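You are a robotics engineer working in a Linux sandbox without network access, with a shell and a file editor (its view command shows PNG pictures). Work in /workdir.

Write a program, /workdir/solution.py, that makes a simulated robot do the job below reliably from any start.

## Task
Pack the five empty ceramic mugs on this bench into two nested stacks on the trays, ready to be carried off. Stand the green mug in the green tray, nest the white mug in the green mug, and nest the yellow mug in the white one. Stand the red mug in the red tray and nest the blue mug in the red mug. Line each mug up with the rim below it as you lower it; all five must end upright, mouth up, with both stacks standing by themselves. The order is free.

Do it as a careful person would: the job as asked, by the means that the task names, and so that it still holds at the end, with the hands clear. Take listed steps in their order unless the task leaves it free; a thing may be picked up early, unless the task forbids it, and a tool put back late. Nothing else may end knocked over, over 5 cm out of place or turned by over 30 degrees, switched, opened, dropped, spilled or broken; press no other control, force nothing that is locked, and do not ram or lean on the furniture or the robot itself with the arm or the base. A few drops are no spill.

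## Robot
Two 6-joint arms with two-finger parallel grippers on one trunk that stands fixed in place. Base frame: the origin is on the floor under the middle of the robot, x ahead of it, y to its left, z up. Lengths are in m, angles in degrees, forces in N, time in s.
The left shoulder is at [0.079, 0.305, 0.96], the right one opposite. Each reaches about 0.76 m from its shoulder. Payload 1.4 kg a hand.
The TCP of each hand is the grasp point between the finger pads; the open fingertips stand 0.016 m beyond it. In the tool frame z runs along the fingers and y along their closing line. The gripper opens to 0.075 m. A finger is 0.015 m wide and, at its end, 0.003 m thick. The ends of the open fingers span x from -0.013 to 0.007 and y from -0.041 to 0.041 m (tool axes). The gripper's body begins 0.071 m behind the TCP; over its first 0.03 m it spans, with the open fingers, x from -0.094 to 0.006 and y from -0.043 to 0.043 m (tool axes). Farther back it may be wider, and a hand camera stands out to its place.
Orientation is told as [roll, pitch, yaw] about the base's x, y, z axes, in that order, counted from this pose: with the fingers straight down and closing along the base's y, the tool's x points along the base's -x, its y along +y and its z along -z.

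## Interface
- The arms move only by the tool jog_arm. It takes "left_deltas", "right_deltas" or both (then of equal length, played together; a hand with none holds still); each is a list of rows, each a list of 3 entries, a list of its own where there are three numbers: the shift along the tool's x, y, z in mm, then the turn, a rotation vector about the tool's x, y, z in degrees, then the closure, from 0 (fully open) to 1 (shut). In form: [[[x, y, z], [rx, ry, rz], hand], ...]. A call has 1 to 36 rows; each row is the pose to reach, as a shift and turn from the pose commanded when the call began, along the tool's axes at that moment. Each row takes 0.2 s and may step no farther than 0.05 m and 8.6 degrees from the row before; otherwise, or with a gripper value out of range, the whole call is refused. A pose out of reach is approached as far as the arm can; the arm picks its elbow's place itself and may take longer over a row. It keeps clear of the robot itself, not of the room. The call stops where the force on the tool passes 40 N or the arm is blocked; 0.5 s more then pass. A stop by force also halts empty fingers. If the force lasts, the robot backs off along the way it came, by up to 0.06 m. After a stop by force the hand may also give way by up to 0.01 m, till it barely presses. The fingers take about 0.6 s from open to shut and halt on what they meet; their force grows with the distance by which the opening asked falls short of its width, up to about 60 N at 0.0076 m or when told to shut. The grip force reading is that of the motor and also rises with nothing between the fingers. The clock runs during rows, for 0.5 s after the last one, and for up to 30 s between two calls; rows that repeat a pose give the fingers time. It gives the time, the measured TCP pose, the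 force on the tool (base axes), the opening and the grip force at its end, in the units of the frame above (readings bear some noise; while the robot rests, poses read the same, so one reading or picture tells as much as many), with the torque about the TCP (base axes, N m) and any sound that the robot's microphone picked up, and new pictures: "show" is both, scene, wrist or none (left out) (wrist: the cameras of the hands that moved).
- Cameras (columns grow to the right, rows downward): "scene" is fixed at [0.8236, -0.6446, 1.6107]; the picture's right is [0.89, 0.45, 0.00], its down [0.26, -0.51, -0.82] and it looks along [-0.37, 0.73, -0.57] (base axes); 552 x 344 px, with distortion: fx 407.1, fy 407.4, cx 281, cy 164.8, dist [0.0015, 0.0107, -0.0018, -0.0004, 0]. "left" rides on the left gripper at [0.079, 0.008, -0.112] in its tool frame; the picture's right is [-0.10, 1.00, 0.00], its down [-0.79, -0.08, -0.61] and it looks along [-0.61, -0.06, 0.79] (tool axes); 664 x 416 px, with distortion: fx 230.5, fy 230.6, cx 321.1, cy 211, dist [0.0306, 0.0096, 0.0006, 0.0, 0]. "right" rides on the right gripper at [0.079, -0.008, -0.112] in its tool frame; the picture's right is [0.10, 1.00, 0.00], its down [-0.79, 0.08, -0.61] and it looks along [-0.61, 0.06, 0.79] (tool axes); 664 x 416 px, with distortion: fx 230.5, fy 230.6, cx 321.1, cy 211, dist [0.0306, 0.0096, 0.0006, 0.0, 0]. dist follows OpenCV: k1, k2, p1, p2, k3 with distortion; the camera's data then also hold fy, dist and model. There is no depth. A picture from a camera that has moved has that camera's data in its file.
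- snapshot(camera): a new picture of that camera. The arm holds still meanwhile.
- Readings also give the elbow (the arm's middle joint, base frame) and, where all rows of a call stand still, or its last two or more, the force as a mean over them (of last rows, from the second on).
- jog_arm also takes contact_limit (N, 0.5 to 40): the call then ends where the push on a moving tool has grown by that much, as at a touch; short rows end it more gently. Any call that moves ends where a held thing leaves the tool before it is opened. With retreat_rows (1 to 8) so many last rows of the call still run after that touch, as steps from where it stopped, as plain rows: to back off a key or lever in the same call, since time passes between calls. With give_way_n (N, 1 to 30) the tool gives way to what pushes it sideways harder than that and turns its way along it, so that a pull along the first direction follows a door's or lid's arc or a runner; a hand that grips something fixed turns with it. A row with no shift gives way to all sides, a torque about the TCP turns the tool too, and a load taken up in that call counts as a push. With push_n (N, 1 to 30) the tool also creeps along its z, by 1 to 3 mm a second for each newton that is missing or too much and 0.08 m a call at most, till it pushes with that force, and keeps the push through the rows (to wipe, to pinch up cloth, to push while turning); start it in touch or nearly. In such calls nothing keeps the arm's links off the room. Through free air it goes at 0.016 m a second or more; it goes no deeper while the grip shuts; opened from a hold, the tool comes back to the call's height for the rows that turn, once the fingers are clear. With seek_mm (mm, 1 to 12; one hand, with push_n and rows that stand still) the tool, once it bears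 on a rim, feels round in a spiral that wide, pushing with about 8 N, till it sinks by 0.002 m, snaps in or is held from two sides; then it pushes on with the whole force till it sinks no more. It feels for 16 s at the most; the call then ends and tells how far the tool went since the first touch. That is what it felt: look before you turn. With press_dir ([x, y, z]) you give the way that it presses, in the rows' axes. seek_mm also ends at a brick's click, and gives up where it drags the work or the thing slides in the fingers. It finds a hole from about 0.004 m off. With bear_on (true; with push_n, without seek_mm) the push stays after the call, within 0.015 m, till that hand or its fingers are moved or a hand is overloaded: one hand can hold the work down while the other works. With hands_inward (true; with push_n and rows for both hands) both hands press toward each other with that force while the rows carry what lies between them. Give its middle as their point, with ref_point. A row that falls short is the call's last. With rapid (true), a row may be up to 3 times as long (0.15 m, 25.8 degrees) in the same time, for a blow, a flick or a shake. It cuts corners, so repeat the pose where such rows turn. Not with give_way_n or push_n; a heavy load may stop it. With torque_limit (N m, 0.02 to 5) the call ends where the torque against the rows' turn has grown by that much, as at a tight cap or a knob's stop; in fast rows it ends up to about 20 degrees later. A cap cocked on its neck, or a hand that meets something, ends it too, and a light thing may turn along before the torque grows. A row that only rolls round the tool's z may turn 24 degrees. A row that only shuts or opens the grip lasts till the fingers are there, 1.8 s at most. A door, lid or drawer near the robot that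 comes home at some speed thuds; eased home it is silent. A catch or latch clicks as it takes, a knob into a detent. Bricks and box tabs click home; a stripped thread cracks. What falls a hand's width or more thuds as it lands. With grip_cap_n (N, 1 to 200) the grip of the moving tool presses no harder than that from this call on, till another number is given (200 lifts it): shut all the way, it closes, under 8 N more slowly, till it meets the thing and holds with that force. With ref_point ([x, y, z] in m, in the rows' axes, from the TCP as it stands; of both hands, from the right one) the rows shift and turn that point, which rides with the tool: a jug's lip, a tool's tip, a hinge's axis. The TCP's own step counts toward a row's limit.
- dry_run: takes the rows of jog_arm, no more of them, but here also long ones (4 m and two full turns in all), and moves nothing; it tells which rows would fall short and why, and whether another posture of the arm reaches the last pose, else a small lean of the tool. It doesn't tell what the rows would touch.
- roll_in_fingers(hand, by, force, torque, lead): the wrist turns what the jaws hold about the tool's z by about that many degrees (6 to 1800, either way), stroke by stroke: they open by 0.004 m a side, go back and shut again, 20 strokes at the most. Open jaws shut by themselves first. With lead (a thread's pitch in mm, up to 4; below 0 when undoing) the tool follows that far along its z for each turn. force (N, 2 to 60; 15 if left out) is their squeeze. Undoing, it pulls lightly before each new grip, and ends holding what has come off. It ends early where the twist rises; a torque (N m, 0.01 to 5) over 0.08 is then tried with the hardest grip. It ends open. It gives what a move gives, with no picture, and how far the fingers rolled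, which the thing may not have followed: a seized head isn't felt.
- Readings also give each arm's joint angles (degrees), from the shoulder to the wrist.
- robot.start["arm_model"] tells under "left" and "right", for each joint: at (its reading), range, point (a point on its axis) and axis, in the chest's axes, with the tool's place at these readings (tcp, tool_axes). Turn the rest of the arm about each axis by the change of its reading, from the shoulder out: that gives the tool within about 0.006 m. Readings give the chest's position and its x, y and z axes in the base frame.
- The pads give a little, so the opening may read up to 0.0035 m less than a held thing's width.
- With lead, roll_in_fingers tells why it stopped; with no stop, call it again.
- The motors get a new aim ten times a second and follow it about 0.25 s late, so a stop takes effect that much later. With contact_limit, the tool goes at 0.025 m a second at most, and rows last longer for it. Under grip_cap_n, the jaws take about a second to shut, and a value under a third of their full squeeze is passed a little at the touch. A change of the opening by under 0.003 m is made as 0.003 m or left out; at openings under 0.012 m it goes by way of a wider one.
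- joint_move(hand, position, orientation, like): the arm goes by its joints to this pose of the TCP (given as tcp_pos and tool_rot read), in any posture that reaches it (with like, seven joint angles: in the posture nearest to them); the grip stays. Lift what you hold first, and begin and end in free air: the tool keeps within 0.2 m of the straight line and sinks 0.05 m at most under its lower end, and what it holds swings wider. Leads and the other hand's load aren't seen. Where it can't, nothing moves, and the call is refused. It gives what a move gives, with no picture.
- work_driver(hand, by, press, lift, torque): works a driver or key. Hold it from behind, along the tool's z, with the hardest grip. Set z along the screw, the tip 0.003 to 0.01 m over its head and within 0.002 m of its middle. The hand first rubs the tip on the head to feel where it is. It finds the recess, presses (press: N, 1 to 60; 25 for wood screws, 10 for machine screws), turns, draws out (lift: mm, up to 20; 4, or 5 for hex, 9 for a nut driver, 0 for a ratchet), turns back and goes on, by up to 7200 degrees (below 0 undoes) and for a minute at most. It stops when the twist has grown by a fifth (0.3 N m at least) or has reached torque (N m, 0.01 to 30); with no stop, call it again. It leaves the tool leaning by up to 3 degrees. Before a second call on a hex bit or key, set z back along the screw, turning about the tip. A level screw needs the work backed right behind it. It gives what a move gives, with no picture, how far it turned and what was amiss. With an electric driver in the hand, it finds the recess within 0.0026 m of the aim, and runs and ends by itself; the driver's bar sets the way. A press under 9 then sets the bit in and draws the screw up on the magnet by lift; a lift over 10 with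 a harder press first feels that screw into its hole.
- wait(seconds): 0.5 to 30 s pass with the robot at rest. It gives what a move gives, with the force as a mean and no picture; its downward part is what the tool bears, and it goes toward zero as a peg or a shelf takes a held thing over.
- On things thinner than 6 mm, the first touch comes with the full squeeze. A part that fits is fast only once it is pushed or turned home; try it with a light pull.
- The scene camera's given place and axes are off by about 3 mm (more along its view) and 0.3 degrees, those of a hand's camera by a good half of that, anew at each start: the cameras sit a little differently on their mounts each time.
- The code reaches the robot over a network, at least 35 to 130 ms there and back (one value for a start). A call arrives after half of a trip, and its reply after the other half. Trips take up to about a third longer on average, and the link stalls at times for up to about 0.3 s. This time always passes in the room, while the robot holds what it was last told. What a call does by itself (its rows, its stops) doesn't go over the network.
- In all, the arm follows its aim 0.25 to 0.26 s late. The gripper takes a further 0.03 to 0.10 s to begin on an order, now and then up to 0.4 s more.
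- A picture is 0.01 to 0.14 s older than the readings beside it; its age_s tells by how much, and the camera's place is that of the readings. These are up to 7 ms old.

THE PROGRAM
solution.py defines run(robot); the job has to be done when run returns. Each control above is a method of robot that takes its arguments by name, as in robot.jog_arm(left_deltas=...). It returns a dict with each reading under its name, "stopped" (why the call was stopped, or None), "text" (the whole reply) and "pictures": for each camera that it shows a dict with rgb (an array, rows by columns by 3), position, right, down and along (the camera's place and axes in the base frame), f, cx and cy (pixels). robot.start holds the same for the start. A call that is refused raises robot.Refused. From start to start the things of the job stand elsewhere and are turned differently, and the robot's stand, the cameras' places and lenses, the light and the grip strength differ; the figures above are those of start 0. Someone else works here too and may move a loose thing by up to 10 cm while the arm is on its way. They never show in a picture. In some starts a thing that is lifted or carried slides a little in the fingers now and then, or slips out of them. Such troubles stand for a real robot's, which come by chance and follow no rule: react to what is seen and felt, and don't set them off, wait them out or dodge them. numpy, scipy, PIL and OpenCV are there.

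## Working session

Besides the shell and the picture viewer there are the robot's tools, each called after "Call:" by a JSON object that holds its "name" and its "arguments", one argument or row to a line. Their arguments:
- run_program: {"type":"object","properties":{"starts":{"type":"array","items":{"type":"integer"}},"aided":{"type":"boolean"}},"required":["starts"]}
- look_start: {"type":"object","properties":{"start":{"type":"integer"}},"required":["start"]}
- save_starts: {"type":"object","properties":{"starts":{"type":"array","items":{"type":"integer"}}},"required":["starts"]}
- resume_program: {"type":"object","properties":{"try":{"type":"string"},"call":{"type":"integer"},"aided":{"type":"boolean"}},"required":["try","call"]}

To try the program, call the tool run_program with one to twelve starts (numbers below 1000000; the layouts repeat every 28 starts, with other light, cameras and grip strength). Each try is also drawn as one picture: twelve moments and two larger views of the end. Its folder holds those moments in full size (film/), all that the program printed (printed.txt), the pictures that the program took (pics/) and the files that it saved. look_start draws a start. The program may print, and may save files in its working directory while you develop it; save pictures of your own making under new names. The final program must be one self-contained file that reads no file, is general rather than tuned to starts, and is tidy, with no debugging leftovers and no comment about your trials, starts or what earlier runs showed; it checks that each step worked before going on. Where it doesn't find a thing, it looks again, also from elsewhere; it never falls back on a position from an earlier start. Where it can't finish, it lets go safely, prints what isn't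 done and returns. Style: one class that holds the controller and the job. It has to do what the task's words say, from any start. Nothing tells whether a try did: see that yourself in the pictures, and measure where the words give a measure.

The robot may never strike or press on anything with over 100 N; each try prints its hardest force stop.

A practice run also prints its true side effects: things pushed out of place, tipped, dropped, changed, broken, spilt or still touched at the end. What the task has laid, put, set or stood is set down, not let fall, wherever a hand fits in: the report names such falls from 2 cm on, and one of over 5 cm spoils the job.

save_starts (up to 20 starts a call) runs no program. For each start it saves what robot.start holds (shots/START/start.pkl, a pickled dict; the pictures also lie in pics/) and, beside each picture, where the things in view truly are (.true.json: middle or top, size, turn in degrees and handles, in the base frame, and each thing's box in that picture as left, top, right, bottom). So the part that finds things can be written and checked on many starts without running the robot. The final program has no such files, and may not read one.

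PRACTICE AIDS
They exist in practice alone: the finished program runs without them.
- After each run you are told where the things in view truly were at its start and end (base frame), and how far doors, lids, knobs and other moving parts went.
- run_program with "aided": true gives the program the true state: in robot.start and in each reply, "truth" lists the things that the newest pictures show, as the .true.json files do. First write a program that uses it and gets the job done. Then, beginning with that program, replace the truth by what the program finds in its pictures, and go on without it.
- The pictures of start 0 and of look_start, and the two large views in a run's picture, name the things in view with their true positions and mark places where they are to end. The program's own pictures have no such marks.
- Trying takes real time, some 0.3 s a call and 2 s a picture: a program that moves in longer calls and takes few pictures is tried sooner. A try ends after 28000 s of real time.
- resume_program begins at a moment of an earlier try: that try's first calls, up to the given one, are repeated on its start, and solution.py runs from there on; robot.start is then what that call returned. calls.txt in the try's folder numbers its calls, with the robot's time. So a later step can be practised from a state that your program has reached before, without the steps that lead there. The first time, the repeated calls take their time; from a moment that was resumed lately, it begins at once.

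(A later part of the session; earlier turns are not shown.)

View /workdir/dev/s.png

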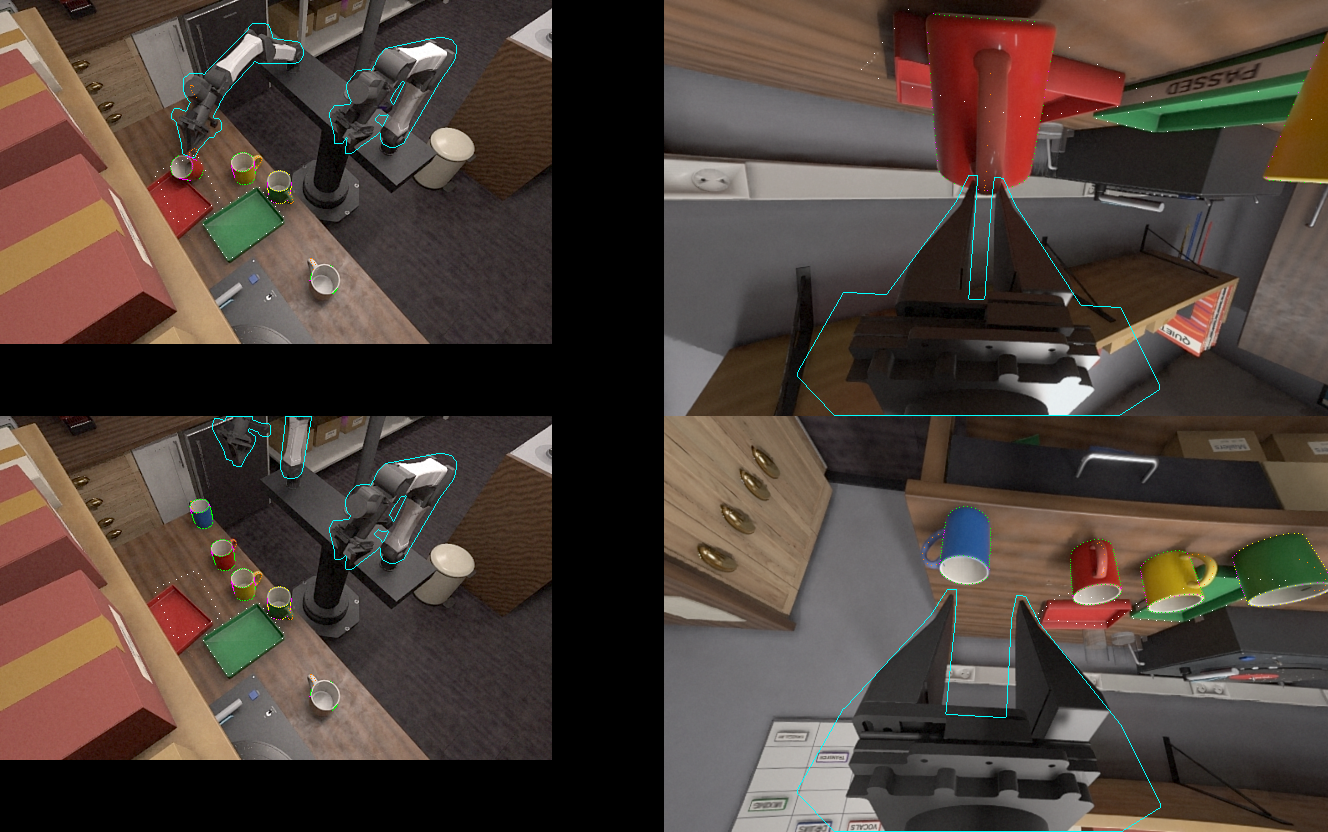

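```bash
cd /workdir; ls; wc -l src/*; cat src/a_geometry.py
```

```text
dev
old
pics
runs
shots
solution.py
src
start0
  307 src/a_geometry.py
  347 src/b_vision.py
  425 src/c_packer.py
  302 src/d_look.py
  295 src/e_job.py
 1676 total
"""Packs five mugs into two nested stacks on their trays.

The trays lie beyond the reach of a hand that points down, so each mug is carried by its handle,
with the hand pitched forward; a mug whose handle faces the wrong way is first turned by its rim.
The cameras find the things, measure how far each hand truly is from its readings, and line a
held mug up with the rim below it.

Lengths are in metres, angles in degrees. A pose is a 4 x 4 matrix in the base frame; most helpers
also take whole arrays of them. A mug's pose lies in the middle of its foot, with x to the handle.
"""
from itertools import product
from types import SimpleNamespace as Record

import cv2
import numpy as np
from scipy.spatial.transform import Rotation

# The job: each arm builds one stack, bottom first, in the tray of the bottom mug's colour.
STACKS = {'left': ('green', 'white', 'yellow'), 'right': ('red', 'blue')}
MOST_STEPS, MOST_FAILURES = 48, 8  # carries in all, and setbacks with any one mug

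# The things.
BENCH = 0.88
MUG_HEIGHT, RIM_RADIUS, FOOT_RADIUS = 0.095, 0.0392, 0.0373
SEAT_DEPTH = 0.0034
MUG_MIDDLE = np.array([0, 0, MUG_HEIGHT / 2])
MUG_HUB = np.array([0, 0, 0.03])  # a nested mug tips about this point
HANDLE = np.array([(0.047, 0, 0.081), (0.054, 0, 0.082), (0.062, 0, 0.079), (0.069, 0, 0.071),
                   (0.073, 0, 0.060), (0.071, 0, 0.047), (0.066, 0, 0.037), (0.059, 0, 0.027),
                   (0.050, 0, 0.020)])
TRAY_HALF, TRAY_HEIGHT, TRAY_FLOOR, TRAY_WALL = np.array([0.11, 0.08]), 0.03, 0.0035, 0.006
MACHINE_HEIGHT = 0.19
WOOD_HUE = 24
PAINTS = {'red': (0.8, 0.1, 0.08), 'yellow': (0.85, 0.7, 0.05), 'green': (0.15, 0.5, 0.15),
          'blue': (0.15, 0.3, 0.7), 'white': (0.8, 0.76, 0.72)}

# The hand, in the tool's axes. A finger is a wedge with sections (z, least x, thickness).
FINGER = np.array([(0.017, -0.013, 0.003), (-0.012, -0.038, 0.008), (-0.068, -0.094, 0.026)])
PALM = np.array(list(product((-0.094, 0.006), (-0.047, 0.047), (-0.09, -0.068))))
CAMERA = np.array([0.084, 0, -0.118])
FULL_OPENING, OPEN, NARROW = 0.075, 0.042, 0.023
SOFTNESS = np.array([1.7, 1.8, 3.6, 14, 14, 14])  # joints' sag per metre of a mug's lever
FRICTION = np.array([0, 0.9, 0.9, 0.9, 0, 0])  # a lifted joint stays put if eased by so much

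# Heights above the bench: of a carried mug's foot where nothing is in its way, and of the tool.
CARRY_HEIGHT, CRUISE_HEIGHTS = 0.033, np.array([0, 0.12, 0.15, 0.18, 0.22, 0.26, 0.31])

X, Y, UP = np.eye(3)
DOWNWARD = np.diag([-1.0, 1.0, -1.0])


# ---------------------------------------------------------------- geometry

def length(vectors):
    return np.linalg.norm(vectors, axis=-1)


def unit(vectors):
    return vectors / (length(vectors)[..., None] + 1e-12)


def ramp(values, zero, one):
    return np.clip((values - zero) / (one - zero), 0, 1)


def wrap(angles):
    return (angles + 180) % 360 - 180


def heading(vectors):
    return np.degrees(np.arctan2(vectors[..., 1], vectors[..., 0]))


def toward(angles):
    angles = np.radians(angles)
    return np.stack([np.cos(angles), np.sin(angles), 0 * angles], -1)


def turn(axis, angles=1.0):
    """Rotation matrices about an axis, by the angles times the axis' length."""
    vectors = np.radians(np.asarray(angles, float)[..., None] * axis)
    size = length(vectors)[..., None, None]
    skew = np.cross(np.eye(3), unit(vectors)[..., None, :])
    return np.eye(3) + np.sin(size) * skew + (1 - np.cos(size)) * skew @ skew


def turn_vector(matrices):
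    return Rotation.from_matrix(matrices).as_rotvec(degrees=True)


def frame(position=np.zeros(3), axes=np.eye(3)):
    position = np.asarray(position, float)
    poses = np.zeros(np.broadcast_shapes(position.shape[:-1], axes.shape[:-2]) + (4, 4))
    poses[..., :3, :3], poses[..., :3, 3], poses[..., 3, 3] = axes, position, 1
    return poses


def upright(position, yaw):
    return frame(position, turn(UP, yaw))


def pitched(position, azimuth, pitch):
    """Tool poses with the closing line level and the fingers pitched from straight down."""
    return frame(position, turn(UP, azimuth) @ turn(-Y, pitch) @ DOWNWARD)


def origin(poses):
    return poses[..., :3, 3]


def yaw_of(poses):
    return heading(poses[..., :3, 0])


def tilt_of(poses):
    return np.degrees(np.arccos(np.clip(poses[..., 2, 2], -1, 1)))


def shifted(poses, shift):
    return frame(shift) @ poses


def to_world(poses, points):
    return points @ np.swapaxes(poses[..., :3, :3], -1, -2) + origin(poses)[..., None, :]


def to_local(pose, points):
    return (points - origin(pose)) @ pose[:3, :3]


def distance(start, goal):
    """The way and the angle between poses."""
    trace = (start[..., :3, :3] * goal[..., :3, :3]).sum((-1, -2))
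    angle = np.degrees(np.arccos(np.clip(trace / 2 - 0.5, -1, 1)))
    return length(origin(goal) - origin(start)), angle


def grid(*ranges):
    """All combinations of the values, as one flat array for each range."""
    return [values.ravel() for values in np.meshgrid(*ranges, indexing='ij')]


def ring(radius, height, angles):
    return radius * toward(np.asarray(angles, float)) + height * UP


def outside(*excess):
    """Signed distance from a box-like solid, given how far a point lies beyond each face pair."""
    return (np.sqrt(sum(np.maximum(e, 0) ** 2 for e in excess))
            + np.minimum(np.maximum.reduce(excess), 0))


def lies(mug):
    return tilt_of(mug.pose) > 65


def middle_of(poses):
    return to_world(poses, MUG_MIDDLE[None])[..., 0, :]


def seat_in(pose):
    """Where the foot of a mug belongs in the mug that has this pose."""
    return to_world(pose, np.array([[0, 0, MUG_HEIGHT - SEAT_DEPTH]]))[0]


def nested(mug, yaw):
    """A mug's pose in the one below it: a hair toward its handle, or that side would sink in."""
    return upright(seat_in(mug.below.pose), yaw) @ frame(0.001 * X)


def in_tray(pose, points, margin=0.0):
    return (abs(to_local(pose, points)[..., :2]) < TRAY_HALF - margin).all(-1)


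def gap_to_body(pose, points):
    x, y, z = np.moveaxis(to_local(pose, points), -1, 0)
    return outside(np.hypot(x, y) - RIM_RADIUS, abs(z - MUG_HEIGHT / 2) - MUG_HEIGHT / 2)


def gap_to_handle(pose, points):
    x, y, z = np.moveaxis(to_local(pose, points), -1, 0)
    return outside(abs(x - 0.057) - 0.02, abs(y) - 0.007, abs(z - 0.051) - 0.035)


def gap_to_walls(pose, points):
    x, y, z = np.moveaxis(to_local(pose, points), -1, 0)
    across = outside(abs(x) - TRAY_HALF[0], abs(y) - TRAY_HALF[1])
    return outside(abs(across + TRAY_WALL / 2) - TRAY_WALL / 2, z - TRAY_HEIGHT)


MUG_SKIN = np.vstack([ring(RIM_RADIUS, z, np.arange(0, 360, 30)) for z in (0, 0.045, MUG_HEIGHT)]
                     + [(HANDLE - 0.05 * UP) * 1.07 + 0.05 * UP + y * Y for y in (-0.007, 0.007)])
TRAY_CORNERS = np.array(list(product(*zip(-TRAY_HALF, TRAY_HALF), (0, TRAY_HEIGHT))))
SPINS = wrap(np.arange(0, 360, 3.0))
SWERVES = (0, 25, -25)  # how far the hands turn outward for a first, second and third look round


# ---------------------------------------------------------------- the arms

def make_arm(name, model, chest):
    """Lengths and limits of one arm, from the robot's own model of it."""
    points, angles = np.array(model['point']) + chest, np.array(model['at'])
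    tcp, axes = np.array(model['tcp']) + chest, np.array(model['tool_axes'])
    forearm = points[4] - points[3]
    arm = Record(
        name=name, moving=[0, 1, 3, 4, 5, 6], zero=np.array([0, 0, 0, 0, 90, 0]),
        base=np.array([*points[0, :2], points[1, 2]]), offset=length((points[1] - points[0])[:2]),
        upper=length(points[3] - points[1]), fore=length(forearm),
        crank=angles[1] + angles[3] - np.degrees(np.arccos(unit(forearm)[2])),
        link=abs((points[5] - points[4]) @ np.cross(model['axis'][4], model['axis'][5])),
        hand=np.array([(tcp - points[6]) @ axes[0], 0, (tcp - points[5]) @ axes[2]]))
    signs = np.array([-1, 1, 1, 1, -1, -1] if name == 'left' else [1] * 6)
    limits = (np.array(model['range'])[arm.moving] - arm.zero[:, None]) * signs[:, None]
    arm.low, arm.high = limits.min(1), limits.max(1)
    return arm


def linkage(arm, joints):
    """Shoulder, elbow, wrist, the hand's pivot and the tool's pose at these joint angles."""
    yaw, lean, bend, nod, swing, roll = np.moveaxis(joints, -1, 0)

    def along(angle):
        angle = np.radians(angle)[..., None]
        return np.sin(angle) * toward(yaw) + np.cos(angle) * UP

    shoulder = arm.base + arm.offset * toward(yaw)
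    elbow = shoulder + arm.upper * along(lean)
    wrist = elbow + arm.fore * along(lean + bend - arm.crank)
    pivot = wrist + arm.link * along(lean + bend + nod)
    axes = (turn(UP, yaw) @ turn(Y, lean + bend + nod - 180) @ turn(-X, swing) @ DOWNWARD
            @ turn(UP, roll))
    return shoulder, elbow, wrist, pivot, frame(pivot + axes @ arm.hand, axes)


def tool_pose(arm, joints):
    return linkage(arm, joints)[-1]


def solve(arm, poses):
    """Joint angles for tool poses; beyond its reach the arm comes out stretched."""
    axes = poses[..., :3, :3]
    pivot = origin(poses) - axes @ arm.hand - arm.base
    yaw = heading(pivot)
    ahead, aside = ((toward(a)[..., None, :] @ axes)[..., 0, :] for a in (yaw, yaw + 90))
    pitch = np.arctan2(ahead[..., 2], axes[..., 2, 2]) % (2 * np.pi)
    swing = -np.arcsin(np.clip(aside[..., 2], -1, 1))
    roll = np.arctan2(aside[..., 0], aside[..., 1])
    out = length(pivot[..., :2]) - arm.offset - arm.link * np.sin(pitch)
    rise = pivot[..., 2] - arm.link * np.cos(pitch)
    cosine = (out ** 2 + rise ** 2 - arm.upper ** 2 - arm.fore ** 2) / (2 * arm.upper * arm.fore)
    fold = np.arccos(np.clip(cosine, -1, 1))
    lean = np.arctan2(out, rise) - np.arctan2(arm.fore * np.sin(fold),
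                                              arm.upper + arm.fore * np.cos(fold))
    bend = fold + np.radians(arm.crank)
    return np.degrees(np.stack([np.radians(yaw), lean, bend, pitch - lean - bend, swing, roll], -1))


def slack(arm, poses):
    """How many degrees the poses leave to the nearest joint limit or to a stretched elbow."""
    joints = solve(arm, poses)
    return np.minimum(np.minimum(joints - arm.low, arm.high - joints).min(-1) - 4,
                      (joints[..., 2] - arm.crank - 14) / 2)


def sag(arm, joints, centre):
    """How far the joints give under a mug whose centre lies there in the tool's axes."""
    nudged = tool_pose(arm, joints[..., None, :] + 0.01 * np.eye(7, 6))
    heights = to_world(nudged, centre[None])[..., 0, 2]
    return -SOFTNESS * np.degrees(heights[..., :6] - heights[..., 6:]) / 0.01


def finger_corners(opening, sections):
    return np.array([[[(x, side * (opening / 2 + y), z) for x in (back, 0.006) for y in (0, thick)]
                      for z, back, thick in sections] for side in (-1, 1)])


def rods(arm, joints):
    """The arm, from the shoulder to the hand's camera, as rods: one end, other end, radius."""
    shoulder, elbow, wrist, pivot, pose = linkage(arm, joints)
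    side = toward(joints[..., 0] + 90)
    crank = elbow + 0.06 * np.cross(unit(wrist - elbow), side) + 0.015 * unit(wrist - elbow)
    crest = pivot + 0.07 * np.cross(unit(pivot - wrist), side) - 0.012 * unit(pivot - wrist)
    motor, stem, camera = np.moveaxis(
        to_world(pose, np.array([(-0.044, 0, -0.11), (-0.02, 0, -0.125), CAMERA])), -2, 0)
    return [(shoulder, elbow, 0.04), (elbow, crank, 0.04), (crank, wrist, 0.038),
            (wrist, pivot, 0.035), (pivot, crest, 0.038), (pivot, motor, 0.034),
            (stem, camera, 0.007), (camera, camera, 0.017)]


def arm_skin(arm, joints, opening):
    """Balls (centres, radii) that fill the hand and the forearm."""
    heights = np.linspace(FINGER[-1, 0], FINGER[0, 0], 6)
    corners = finger_corners(opening, np.stack(
        [np.interp(heights, FINGER[::-1, 0], column) for column in FINGER[::-1].T], 1))
    middles = (corners[:, :, 1] + corners[:, :, 3]) / 2
    hand = np.vstack([corners.reshape(-1, 3), middles.reshape(-1, 3), PALM])
    centres, radii = [to_world(tool_pose(arm, joints), hand)], [np.zeros(len(hand))]
    shares = np.linspace(0, 1, 4)[:, None]
    for start, end, radius in rods(arm, joints)[2:]:
        centres.append(start[..., None, :] + shares * (end - start)[..., None, :])
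        radii.append(np.full(len(shares), radius))
    return np.concatenate(centres, -2), np.concatenate(radii)


def gap_to_rod(start, end, radius, points):
    share = np.clip((points - start) @ (end - start) / (length(end - start) ** 2 + 1e-9), 0, 1)
    return length(points - start - share[..., None] * (end - start)) - radius
```

```bash
cd /workdir; cat src/b_vision.py
```

```text
# ---------------------------------------------------------------- pictures

def colour_maps(rgb):
    """For each colour, how much every pixel looks like it (0 to 1)."""
    smooth = cv2.cvtColor(cv2.GaussianBlur(rgb, (0, 0), 0.7), cv2.COLOR_RGB2HSV)
    hue, saturation, value = np.moveaxis(smooth, -1, 0)
    aside = saturation * np.sin(np.radians(hue - WOOD_HUE))

    def shade(middle, near, far):
        return ramp(abs(wrap(hue - middle)), far, near) * ramp(value, 0.04, 0.09)

    return {'red': shade(0, 18, 26) * ramp(aside, -0.09, -0.16) * ramp(saturation, 0.35, 0.5),
            'yellow': shade(46, 14, 22) * ramp(aside, 0.11, 0.18) * ramp(saturation, 0.35, 0.5),
            'green': shade(120, 42, 54) * ramp(saturation, 0.16, 0.3),
            'blue': shade(235, 35, 60) * ramp(saturation, 0.14, 0.3),
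            'white': ramp(saturation, 0.48, 0.24) * ramp(value, 0.16, 0.3),
            'wood': shade(WOOD_HUE, 10, 16) * ramp(saturation, 0.2, 0.3) * ramp(value, 0.1, 0.16)}


def make_view(picture):
    axes = np.array([picture['right'], picture['down'], picture['along']]).T
    rgb = picture['rgb'].astype(np.float32) / 255
    return Record(pose=frame(picture['position'], Rotation.from_matrix(axes).as_matrix()),
                  focal=np.array([picture['f'], picture.get('fy', picture['f'])]),
                  centre=np.array([picture['cx'], picture['cy']]),
                  distortion=picture.get('dist', np.zeros(5)), rgb=rgb, maps=colour_maps(rgb),
                  hub=np.zeros(3), strays={}, free_depth=np.full(rgb.shape[:2], 9, np.float32))


def to_pixels(view, local):
    """Where points that are given in the camera's axes appear in its picture."""
    x, y = np.moveaxis(np.clip(local[..., :2] / np.maximum(local[..., 2:], 1e-4), -3, 3), -1, 0)
    k1, k2, p1, p2, k3 = view.distortion
    r = x * x + y * y
    gain = 1 + r * (k1 + r * (k2 + r * k3))
    return view.centre + view.focal * np.stack([x * gain + 2 * p1 * x * y + p2 * (r + 2 * x * x),
                                                y * gain + 2 * p2 * x * y + p1 * (r + 2 * y * y)], -1)


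def project(view, points):
    return to_pixels(view, to_local(view.pose, points))


def sample(image, pixels):
    table = pixels.reshape(len(pixels), -1, 2).astype(np.float32)
    values = cv2.remap(image, table, None, cv2.INTER_LINEAR)
    return values.reshape(pixels.shape[:-1] + image.shape[2:])


def probe(view, points):
    """The points' pixels, and whether each is in the picture and not behind the robot."""
    local = to_local(view.pose, points)
    pixels = to_pixels(view, local)
    return pixels, (local[..., 2] > 0.02) & (sample(view.free_depth, pixels) > local[..., 2])


def silhouette(view, corners, margin):
    """Ones where a convex solid appears in the picture, and so many pixels around it."""
    patch = np.zeros_like(view.free_depth)
    cv2.fillConvexPoly(patch, cv2.convexHull(project(view, corners).round().astype(np.int32)), 1)
    return cv2.dilate(patch, np.ones((2 * margin + 1, 2 * margin + 1)))


def cover(view, corners):
    """Marks what a convex part of the robot hides in the picture."""
    depth = np.float32(to_local(view.pose, corners)[:, 2].min())
    if depth > 0.015:
        view.free_depth[(silhouette(view, corners, 2) > 0) & (view.free_depth > depth)] = depth


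# ---------------------------------------------------------------- finding things by their colours

# Probes of a mug that is seen from +x: on its body, all round it, and in its mouth.
ON_BODY = np.vstack([ring(0.037, z, (-55, -25, 25, 55)) for z in (0.012, 0.035, 0.06, 0.083)])
OFF_BODY = np.vstack([ring(0.047, z, (-90, 90)) for z in (0.009, 0.035, 0.06, 0.086)]
                     + [ring(0.047, -0.007, (-30, 0, 30)), ring(0.047, 0.103, (150, 180, 210))])
IN_MOUTH = ring(0.024, MUG_HEIGHT, np.arange(0, 360, 60))

# Probes of a tray: along each wall, and the way in which that wall faces.
WALL_NORMALS = np.repeat(toward(np.arange(0, 360, 90)), 7, 0)
WALL_POINTS = (WALL_NORMALS + np.tile(np.linspace(-0.85, 0.85, 7), 4)[:, None]
               * np.cross(UP, WALL_NORMALS)) * [*TRAY_HALF, 0]


def mug_probes(poses, eye):
    """Points that show a mug's colour, points that do not, and points that show its inside;
    also the sine of the angle from which the eye looks into the mouth."""
    sight = ((eye - origin(poses))[:, None] @ poses[:, :3, :3])[:, 0] - MUG_HEIGHT * UP
    facing = poses @ upright(np.zeros(3), heading(sight))
    around = OFF_BODY * np.ones((len(poses), 1, 1))
    around[sight[:, 2] < -MUG_HEIGHT / 2, :, 0] *= -1
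    return [to_world(facing, points) for points in (ON_BODY, around, IN_MOUTH)], unit(sight)[:, 2]


def tray_probes(poses, eye):
    """Points just inside and just outside a tray's outline."""
    walls, normals = to_world(poses, WALL_POINTS), WALL_NORMALS @ np.swapaxes(poses[:, :3, :3], 1, 2)
    far = (((eye - walls) * normals).sum(-1) < 0)[..., None]
    edge, outward = walls + far * TRAY_HEIGHT * UP, 0.009 * (normals + np.where(far, UP, -UP))
    return [edge - outward, edge + outward], None


def likeness(view, thing, groups, steepness):
    """How well the picture shows a thing at its probes: 1 at best, 0 where it is not in view."""
    def mean(image, group):
        pixels, seen = probe(view, groups[group])
        return (sample(image, pixels) * seen).mean(1), seen.mean(1)

    own = view.maps[thing.colour]
    on, seen = mean(own, 0)
    if not thing.is_mug:
        return on - 0.3 * (seen - on) - 1.2 * mean(own, 1)[0]
    stray = view.strays.get(thing.colour, own)
    apart = mean(stray, 0)[0]
    body = apart - 1.2 * mean(stray, 1)[0] - 0.3 * ramp(abs(steepness), 0.97, 0.85) * (seen - on)
    if thing.colour == 'white':
        # Its outside may mirror the wood, but its inside is always pale.
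        pale, seen = mean(own, 2)
        mouth, weight = mean(stray, 2)[0] - (seen - pale), 0.6 * ramp(steepness, 0.15, 0.6)
        return (1 - weight) * body + weight * (mouth - mean(stray, 1)[0])
    # Against a tray of its own colour, a mug shows mainly by its white inside.
    pale, seen = mean(view.maps['white'] - own, 2)
    return body + 0.6 * ramp(steepness, 0.15, 0.35) * np.minimum(pale - 0.4 * seen, on - apart)


def discount(view, things):
    """Notes how much of each colour shows apart from the trays and the other mugs' insides."""
    view.strays = dict(view.maps)
    for thing in things:
        colour, corners = ('white', MUG_SKIN[:36]) if thing.is_mug else (thing.colour, TRAY_CORNERS)
        corners = to_world(thing.pose, corners)
        if thing.colour != 'white' and to_local(view.pose, corners)[:, 2].min() > 0.015:
            view.strays[colour] = view.strays[colour] * (1 - 0.85 * silhouette(view, corners, 2))


def match(views, thing, poses):
    return np.concatenate([
        sum(likeness(view, thing, *thing.probes(batch, origin(view.pose))) for view in views)
        for batch in np.array_split(poses, 1 + len(poses) // 4000)])


def likeliest(poses, scores, count):
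    """Up to so many of the poses that score above zero, the best first and unlike each other."""
    picks = []
    while len(picks) < count and scores.max() > 0:
        picks.append(poses[scores.argmax()])
        way, angle = distance(picks[-1], poses)
        scores = np.where((way < 0.03) & (angle < 25), 0, scores)
    return picks


def scatter(pose, spans, step, yaws=(0,)):
    """A pose, shifted over a level grid and turned about the vertical."""
    x, y, yaw = grid(*(step * np.arange(-(span // step), span // step + 1) for span in spans), yaws)
    return upright(origin(pose) + np.stack([x, y, 0 * x], 1), yaw) @ frame(-origin(pose)) @ pose


def tipped(pose, pivot, turns, shifts):
    """A pose, turned about a point by each of the rotation vectors and moved by each shift."""
    changes = frame(pivot + shifts[:, None], turn(turns)).reshape(-1, 4, 4)
    return changes @ frame(-pivot) @ pose


def leanings(pose, step):
    """A mug's pose, tipped every way by up to 60 degrees and shifted every way by a step."""
    x, y = grid(*[np.arange(-60, 61, 6)] * 2)
    turns = np.stack([x, y, 0 * x], 1)[np.hypot(x, y) < 61]
    return pose @ tipped(np.eye(4), MUG_HUB, turns, np.stack(grid(*[(-step, 0, step)] * 3), 1))


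def register(view, things, span):
    """A camera's pose, turned by up to so many degrees till its picture shows the things in place."""
    pose = view.pose
    for steps in (np.linspace(-span, span, 13), np.linspace(-span, span, 7) / 6):
        turns = turn(np.stack(grid(steps, steps, steps[::3] / 2), 1))
        back = view.pose @ np.linalg.inv(pose @ frame(axes=turns))
        scores = -0.02 * length(turn_vector(turns)) / span
        for thing in things:
            groups, steepness = thing.probes(thing.pose[None], origin(view.pose))
            scores += likeness(view, thing, [to_world(back, group[0]) for group in groups], steepness)
        pose = pose @ frame(axes=turns[scores.argmax()])
    return pose


def handle_votes(view, mug, pose, hidden):
    """For each way the handle might point, how much of it shows there: a band of the mug's colour
    that stands out from what lies at both of its sides. The far scene camera counts less."""
    poses = pose @ upright(np.zeros(3), SPINS)
    points = to_world(poses, HANDLE)
    sight = unit(origin(view.pose) - points)
    across = unit(np.cross(np.gradient(points, axis=1), sight))
    half = np.hypot(0.0045, 0.006 * (across * poses[:, None, :3, 1]).sum(-1))
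    pixels, seen = probe(view, points)
    edge = project(view, points + half[..., None] * across) - pixels
    ways = np.linspace(0.005, 0.12, 16)[:, None, None, None]
    seen &= (gap_to_body(pose, points + ways * sight).min(0) > 0) & ~hidden(view, points, mug)
    tones, paint, band = np.sqrt(view.rgb), unit(np.sqrt(PAINTS[mug.colour])), 0
    for shift in (-1, 0, 1):
        middle = pixels + shift * (0.15 * edge + 0.6 * unit(edge))
        inner, outer = (np.array([sample(tones, middle + side * way) for side in (-1, 1)])
                        for way in (0.7 * edge - unit(edge), 1.2 * edge + 1.7 * unit(edge)))
        tinted = (length(unit(outer) - paint) - length(unit(inner) - paint)).min(0)
        own = np.maximum(sample(view.maps[mug.colour], middle), ramp(tinted, 0.015, 0.07))
        alike = ramp(unit(outer - inner).prod(0).sum(-1), 0, 0.6)
        band = np.maximum(band, own * alike * ramp(length(outer - inner).min(0), 0.025, 0.12))
    before_body = gap_to_body(pose, points - ways * sight).min(0) < 0.003
    return ((band - np.where(before_body, 0.2, 0.3)) * seen).mean(1) * (1 if view.arm else 0.4)


# ---------------------------------------------------------------- measuring things by their edges

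SIDE, FOOT, LIP, GLAZE = range(4)


def mug_outline(eye):
    """The edges of a mug for an eye in its axes: points, their outward normals and their kinds."""
    heights = np.linspace(0.008, 0.088, 17)
    radii = np.interp(heights, (0, 0.05), (FOOT_RADIUS, RIM_RADIUS))
    edges = []
    for side in (-1, 1):
        out = toward(heading(eye) + side * np.degrees(np.arccos(radii / max(length(eye[:2]), 0.04))))
        edges.append((out * radii[:, None] + heights[:, None] * UP, out, SIDE))
    out = toward(heading(eye) + np.arange(-175, 180, 10))
    for kind, radius, height, fillet in ((FOOT, FOOT_RADIUS - 0.004, 0.004, 0.004),
                                         (LIP, RIM_RADIUS - 0.002, MUG_HEIGHT - 0.002, 0.002),
                                         (GLAZE, 0.0385, 0.0938, 0)):
        centres = out * radius + height * UP
        level, above = ((eye - centres) * out).sum(1), eye[2] - height
        normals = unit(abs(level)[:, None] * UP - (above * np.sign(level))[:, None] * out)
        normals *= -1 if kind == FOOT else 1
        outer = (level > 0) & (above > 0.08 * level) if kind == GLAZE else (normals * out).sum(1) > 0
        shows = outer & (abs(normals[:, 2]) > 0.3)
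        edges.append(((centres + fillet * normals)[shows], normals[shows], kind))
    points, normals = (np.vstack([edge[i] for edge in edges]) for i in (0, 1))
    return points, normals, np.concatenate([np.full(len(edge[0]), edge[2]) for edge in edges])


def tray_outline(eye):
    """The same for a tray: the top of its far walls and the bottom of its near ones."""
    far = (((eye - WALL_POINTS) * WALL_NORMALS).sum(1) < 0)[:, None]
    points = WALL_POINTS + far * TRAY_HEIGHT * UP
    normals = unit(np.cross(eye - points, np.cross(UP, WALL_NORMALS)))
    return points, normals * np.sign((normals * WALL_NORMALS).sum(1))[:, None], np.full(len(far), SIDE)


def find_edges(view, thing, reach, hidden):
    """Seeks a thing's edges within about that distance of where they are expected.

    Gives the expected points that are in view, how a shift of each would move it across its edge,
    how far off the edge was found (both in shares of the reach), and how clear it was (0 to 1).
    """
    eye = to_local(thing.pose, origin(view.pose))
    points, normals, kinds = thing.outline(eye)
    points, normals = to_world(thing.pose, points), normals @ thing.pose[:3, :3].T
    pixels, seen = probe(view, points)
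    seen[seen] = ~hidden(view, points[seen], thing)
    points, normals, kinds, pixels = points[seen], normals[seen], kinds[seen], pixels[seen]
    if not seen.any():
        return points, points, np.zeros(0), np.zeros(0)
    depth = to_local(view.pose, points)[:, 2:]
    reach = max(2, reach * (150 + view.focal[0] / max(depth.mean(), 0.12)))
    rates = (project(view, points[:, None] + 1e-4 * np.eye(3)) - pixels[:, None]) / 1e-4
    along = unit(np.einsum('ni,nij->nj', np.cross(normals, points - origin(view.pose)), rates))
    across = along[:, ::-1] * [1, -1]
    across *= np.sign(np.einsum('ni,nij,nj->n', normals, rates, across))[:, None]
    steps = np.arange(-round(reach) - 2.5, round(reach) + 2.6, 0.5)
    lines = pixels[:, None] + steps[:, None] * across[:, None]
    rgb = sum(sample(view.rgb, lines + k * along[:, None]) for k in (-1, 0, 1)) / 3
    change = (rgb[:, 2:] - rgb[:, :-2])[:, 4:-4]
    own, pale = (sample(view.maps[colour], lines) for colour in (thing.colour, 'white'))
    free = sample(view.free_depth, lines) > depth
    strength, fitting = length(change), own[:, 1:-9] * (1 - 0.6 * own[:, 9:-1])
    # From above, the lip is a thin line that is brighter than what lies round it.
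    bright = (kinds == LIP) & (eye[2] > MUG_HEIGHT), (kinds == GLAZE) & (thing.colour == 'white')
    for rows, sign, paleness in zip(bright, (-1, 1), (pale[:, 4:-6], pale[:, 6:-4])):
        strength[rows] = np.maximum(sign * change[rows].sum(2) / 3 ** 0.5, 0)
        fitting[rows] = np.maximum(paleness[rows], 0.5)
    peak = np.zeros(strength.shape, bool)
    peak[:, 1:-1] = (strength[:, 1:-1] >= strength[:, :-2]) & (strength[:, 1:-1] >= strength[:, 2:])
    steps = steps[5:-5]
    score = np.sqrt(strength) * fitting * peak * free[:, 3:-7] * free[:, 7:-3]
    rows = np.arange(len(points))
    best = np.clip((score * np.exp(-0.5 * (steps / reach) ** 2)).argmax(1), 1, len(steps) - 2)
    before, at, after = (strength[rows, best + k] for k in (-1, 0, 1))
    offsets = steps[best] + np.clip((before - after) / np.minimum(before - 2 * at + after, -1e-6),
                                    -1, 1) / 4
    return (points, np.einsum('nj,nij->ni', across, rates) / reach, offsets / reach,
            ramp(score[rows, best], 0.06, 0.25))


def leeway(level, vertical=1e-5, tilt=1e-3, spin=1e-3):
    """How far a fit may shift a camera or a thing, and how far it may turn it."""
    return np.array([level, level, vertical, tilt, tilt, spin])


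def pivot(part):
    return to_world(part.pose, part.hub[None])[0]


def surprise(thing, pose):
    """How unlike a thing's pose another one is, from 0 to 1."""
    way, angle = distance(thing.pose @ frame(thing.hub), pose @ frame(thing.hub))
    return min(way / 0.035 + angle / 60, 1)


def shows(thing, share):
    """Whether the last fit found that share of a thing's edges, as far as they were in view."""
    return thing.pose is not None and thing.found >= share * (thing.in_view - 4)


def fit_edges(views, things, hidden):
    """Shifts and turns cameras and things, each as far as its leeway allows, till the edges agree;
    a held mug also goes along with its hand's camera. Leaves each the leeway that remains, notes
    how many of a thing's edge points are in view and how many were found, and rates the outcome."""
    parts = views + things
    stiffness = np.concatenate([part.leeway for part in parts]) ** -2.0
    moved = np.zeros(stiffness.size)
    carriers = {j: i for (i, view), (j, thing) in product(enumerate(views), enumerate(parts))
                if view.arm and view.arm.held is thing}
    for reach in (0.018, 0.012, 0.007, 0.004, 0.002, 0.001):
        blocks = []
        for part in parts:
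            part.in_view = part.found = 0
        for (j, thing), (i, view) in product(enumerate(things, len(views)), enumerate(views)):
            points, rates, offsets, clarity = find_edges(view, thing, reach, hidden)
            slopes = np.zeros((len(points), len(parts), 6))
            for k, sign in [(j, 1), (i, -1)] + [(carriers.get(j), 1)] * (j in carriers):
                levers = np.radians(points - pivot(parts[k]))
                slopes[:, k] += sign * np.hstack([rates, np.cross(levers, rates)])
            blocks.append((slopes.reshape(-1, moved.size), offsets, clarity))
            for part in (thing,) if carriers.get(j) == i else (thing, view):
                part.in_view += len(points)
                part.found += (clarity * ramp(abs(offsets), 0.7, 0.3)).sum()
        slopes, offsets, clarity = (np.concatenate(column) for column in zip(*blocks))
        step = np.zeros_like(moved)
        for scale in (2, 1, 0.7, 0.5, 0.35, 0.35):
            weights = 4 * clarity / (1 + ((offsets - slopes @ step) / scale) ** 2) ** 2
            spread = np.linalg.inv(slopes.T @ (slopes * weights[:, None]) + np.diag(stiffness))
            step = spread @ (slopes.T @ (weights * offsets) - stiffness * moved)
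        moved += step
        changes = [frame(pivot(part) + change[:3], turn(change[3:])) @ frame(-pivot(part))
                   for part, change in zip(parts, step.reshape(-1, 6))]
        for j, part in enumerate(parts):
            part.pose = (changes[carriers[j]] if j in carriers else np.eye(4)) @ changes[j] @ part.pose
    for part, rest in zip(parts, np.sqrt(np.diag(spread)).reshape(-1, 6)):
        part.leeway = rest
    return sum(thing.found - 0.25 * thing.in_view for thing in things) - stiffness @ moved ** 2 / 2
```

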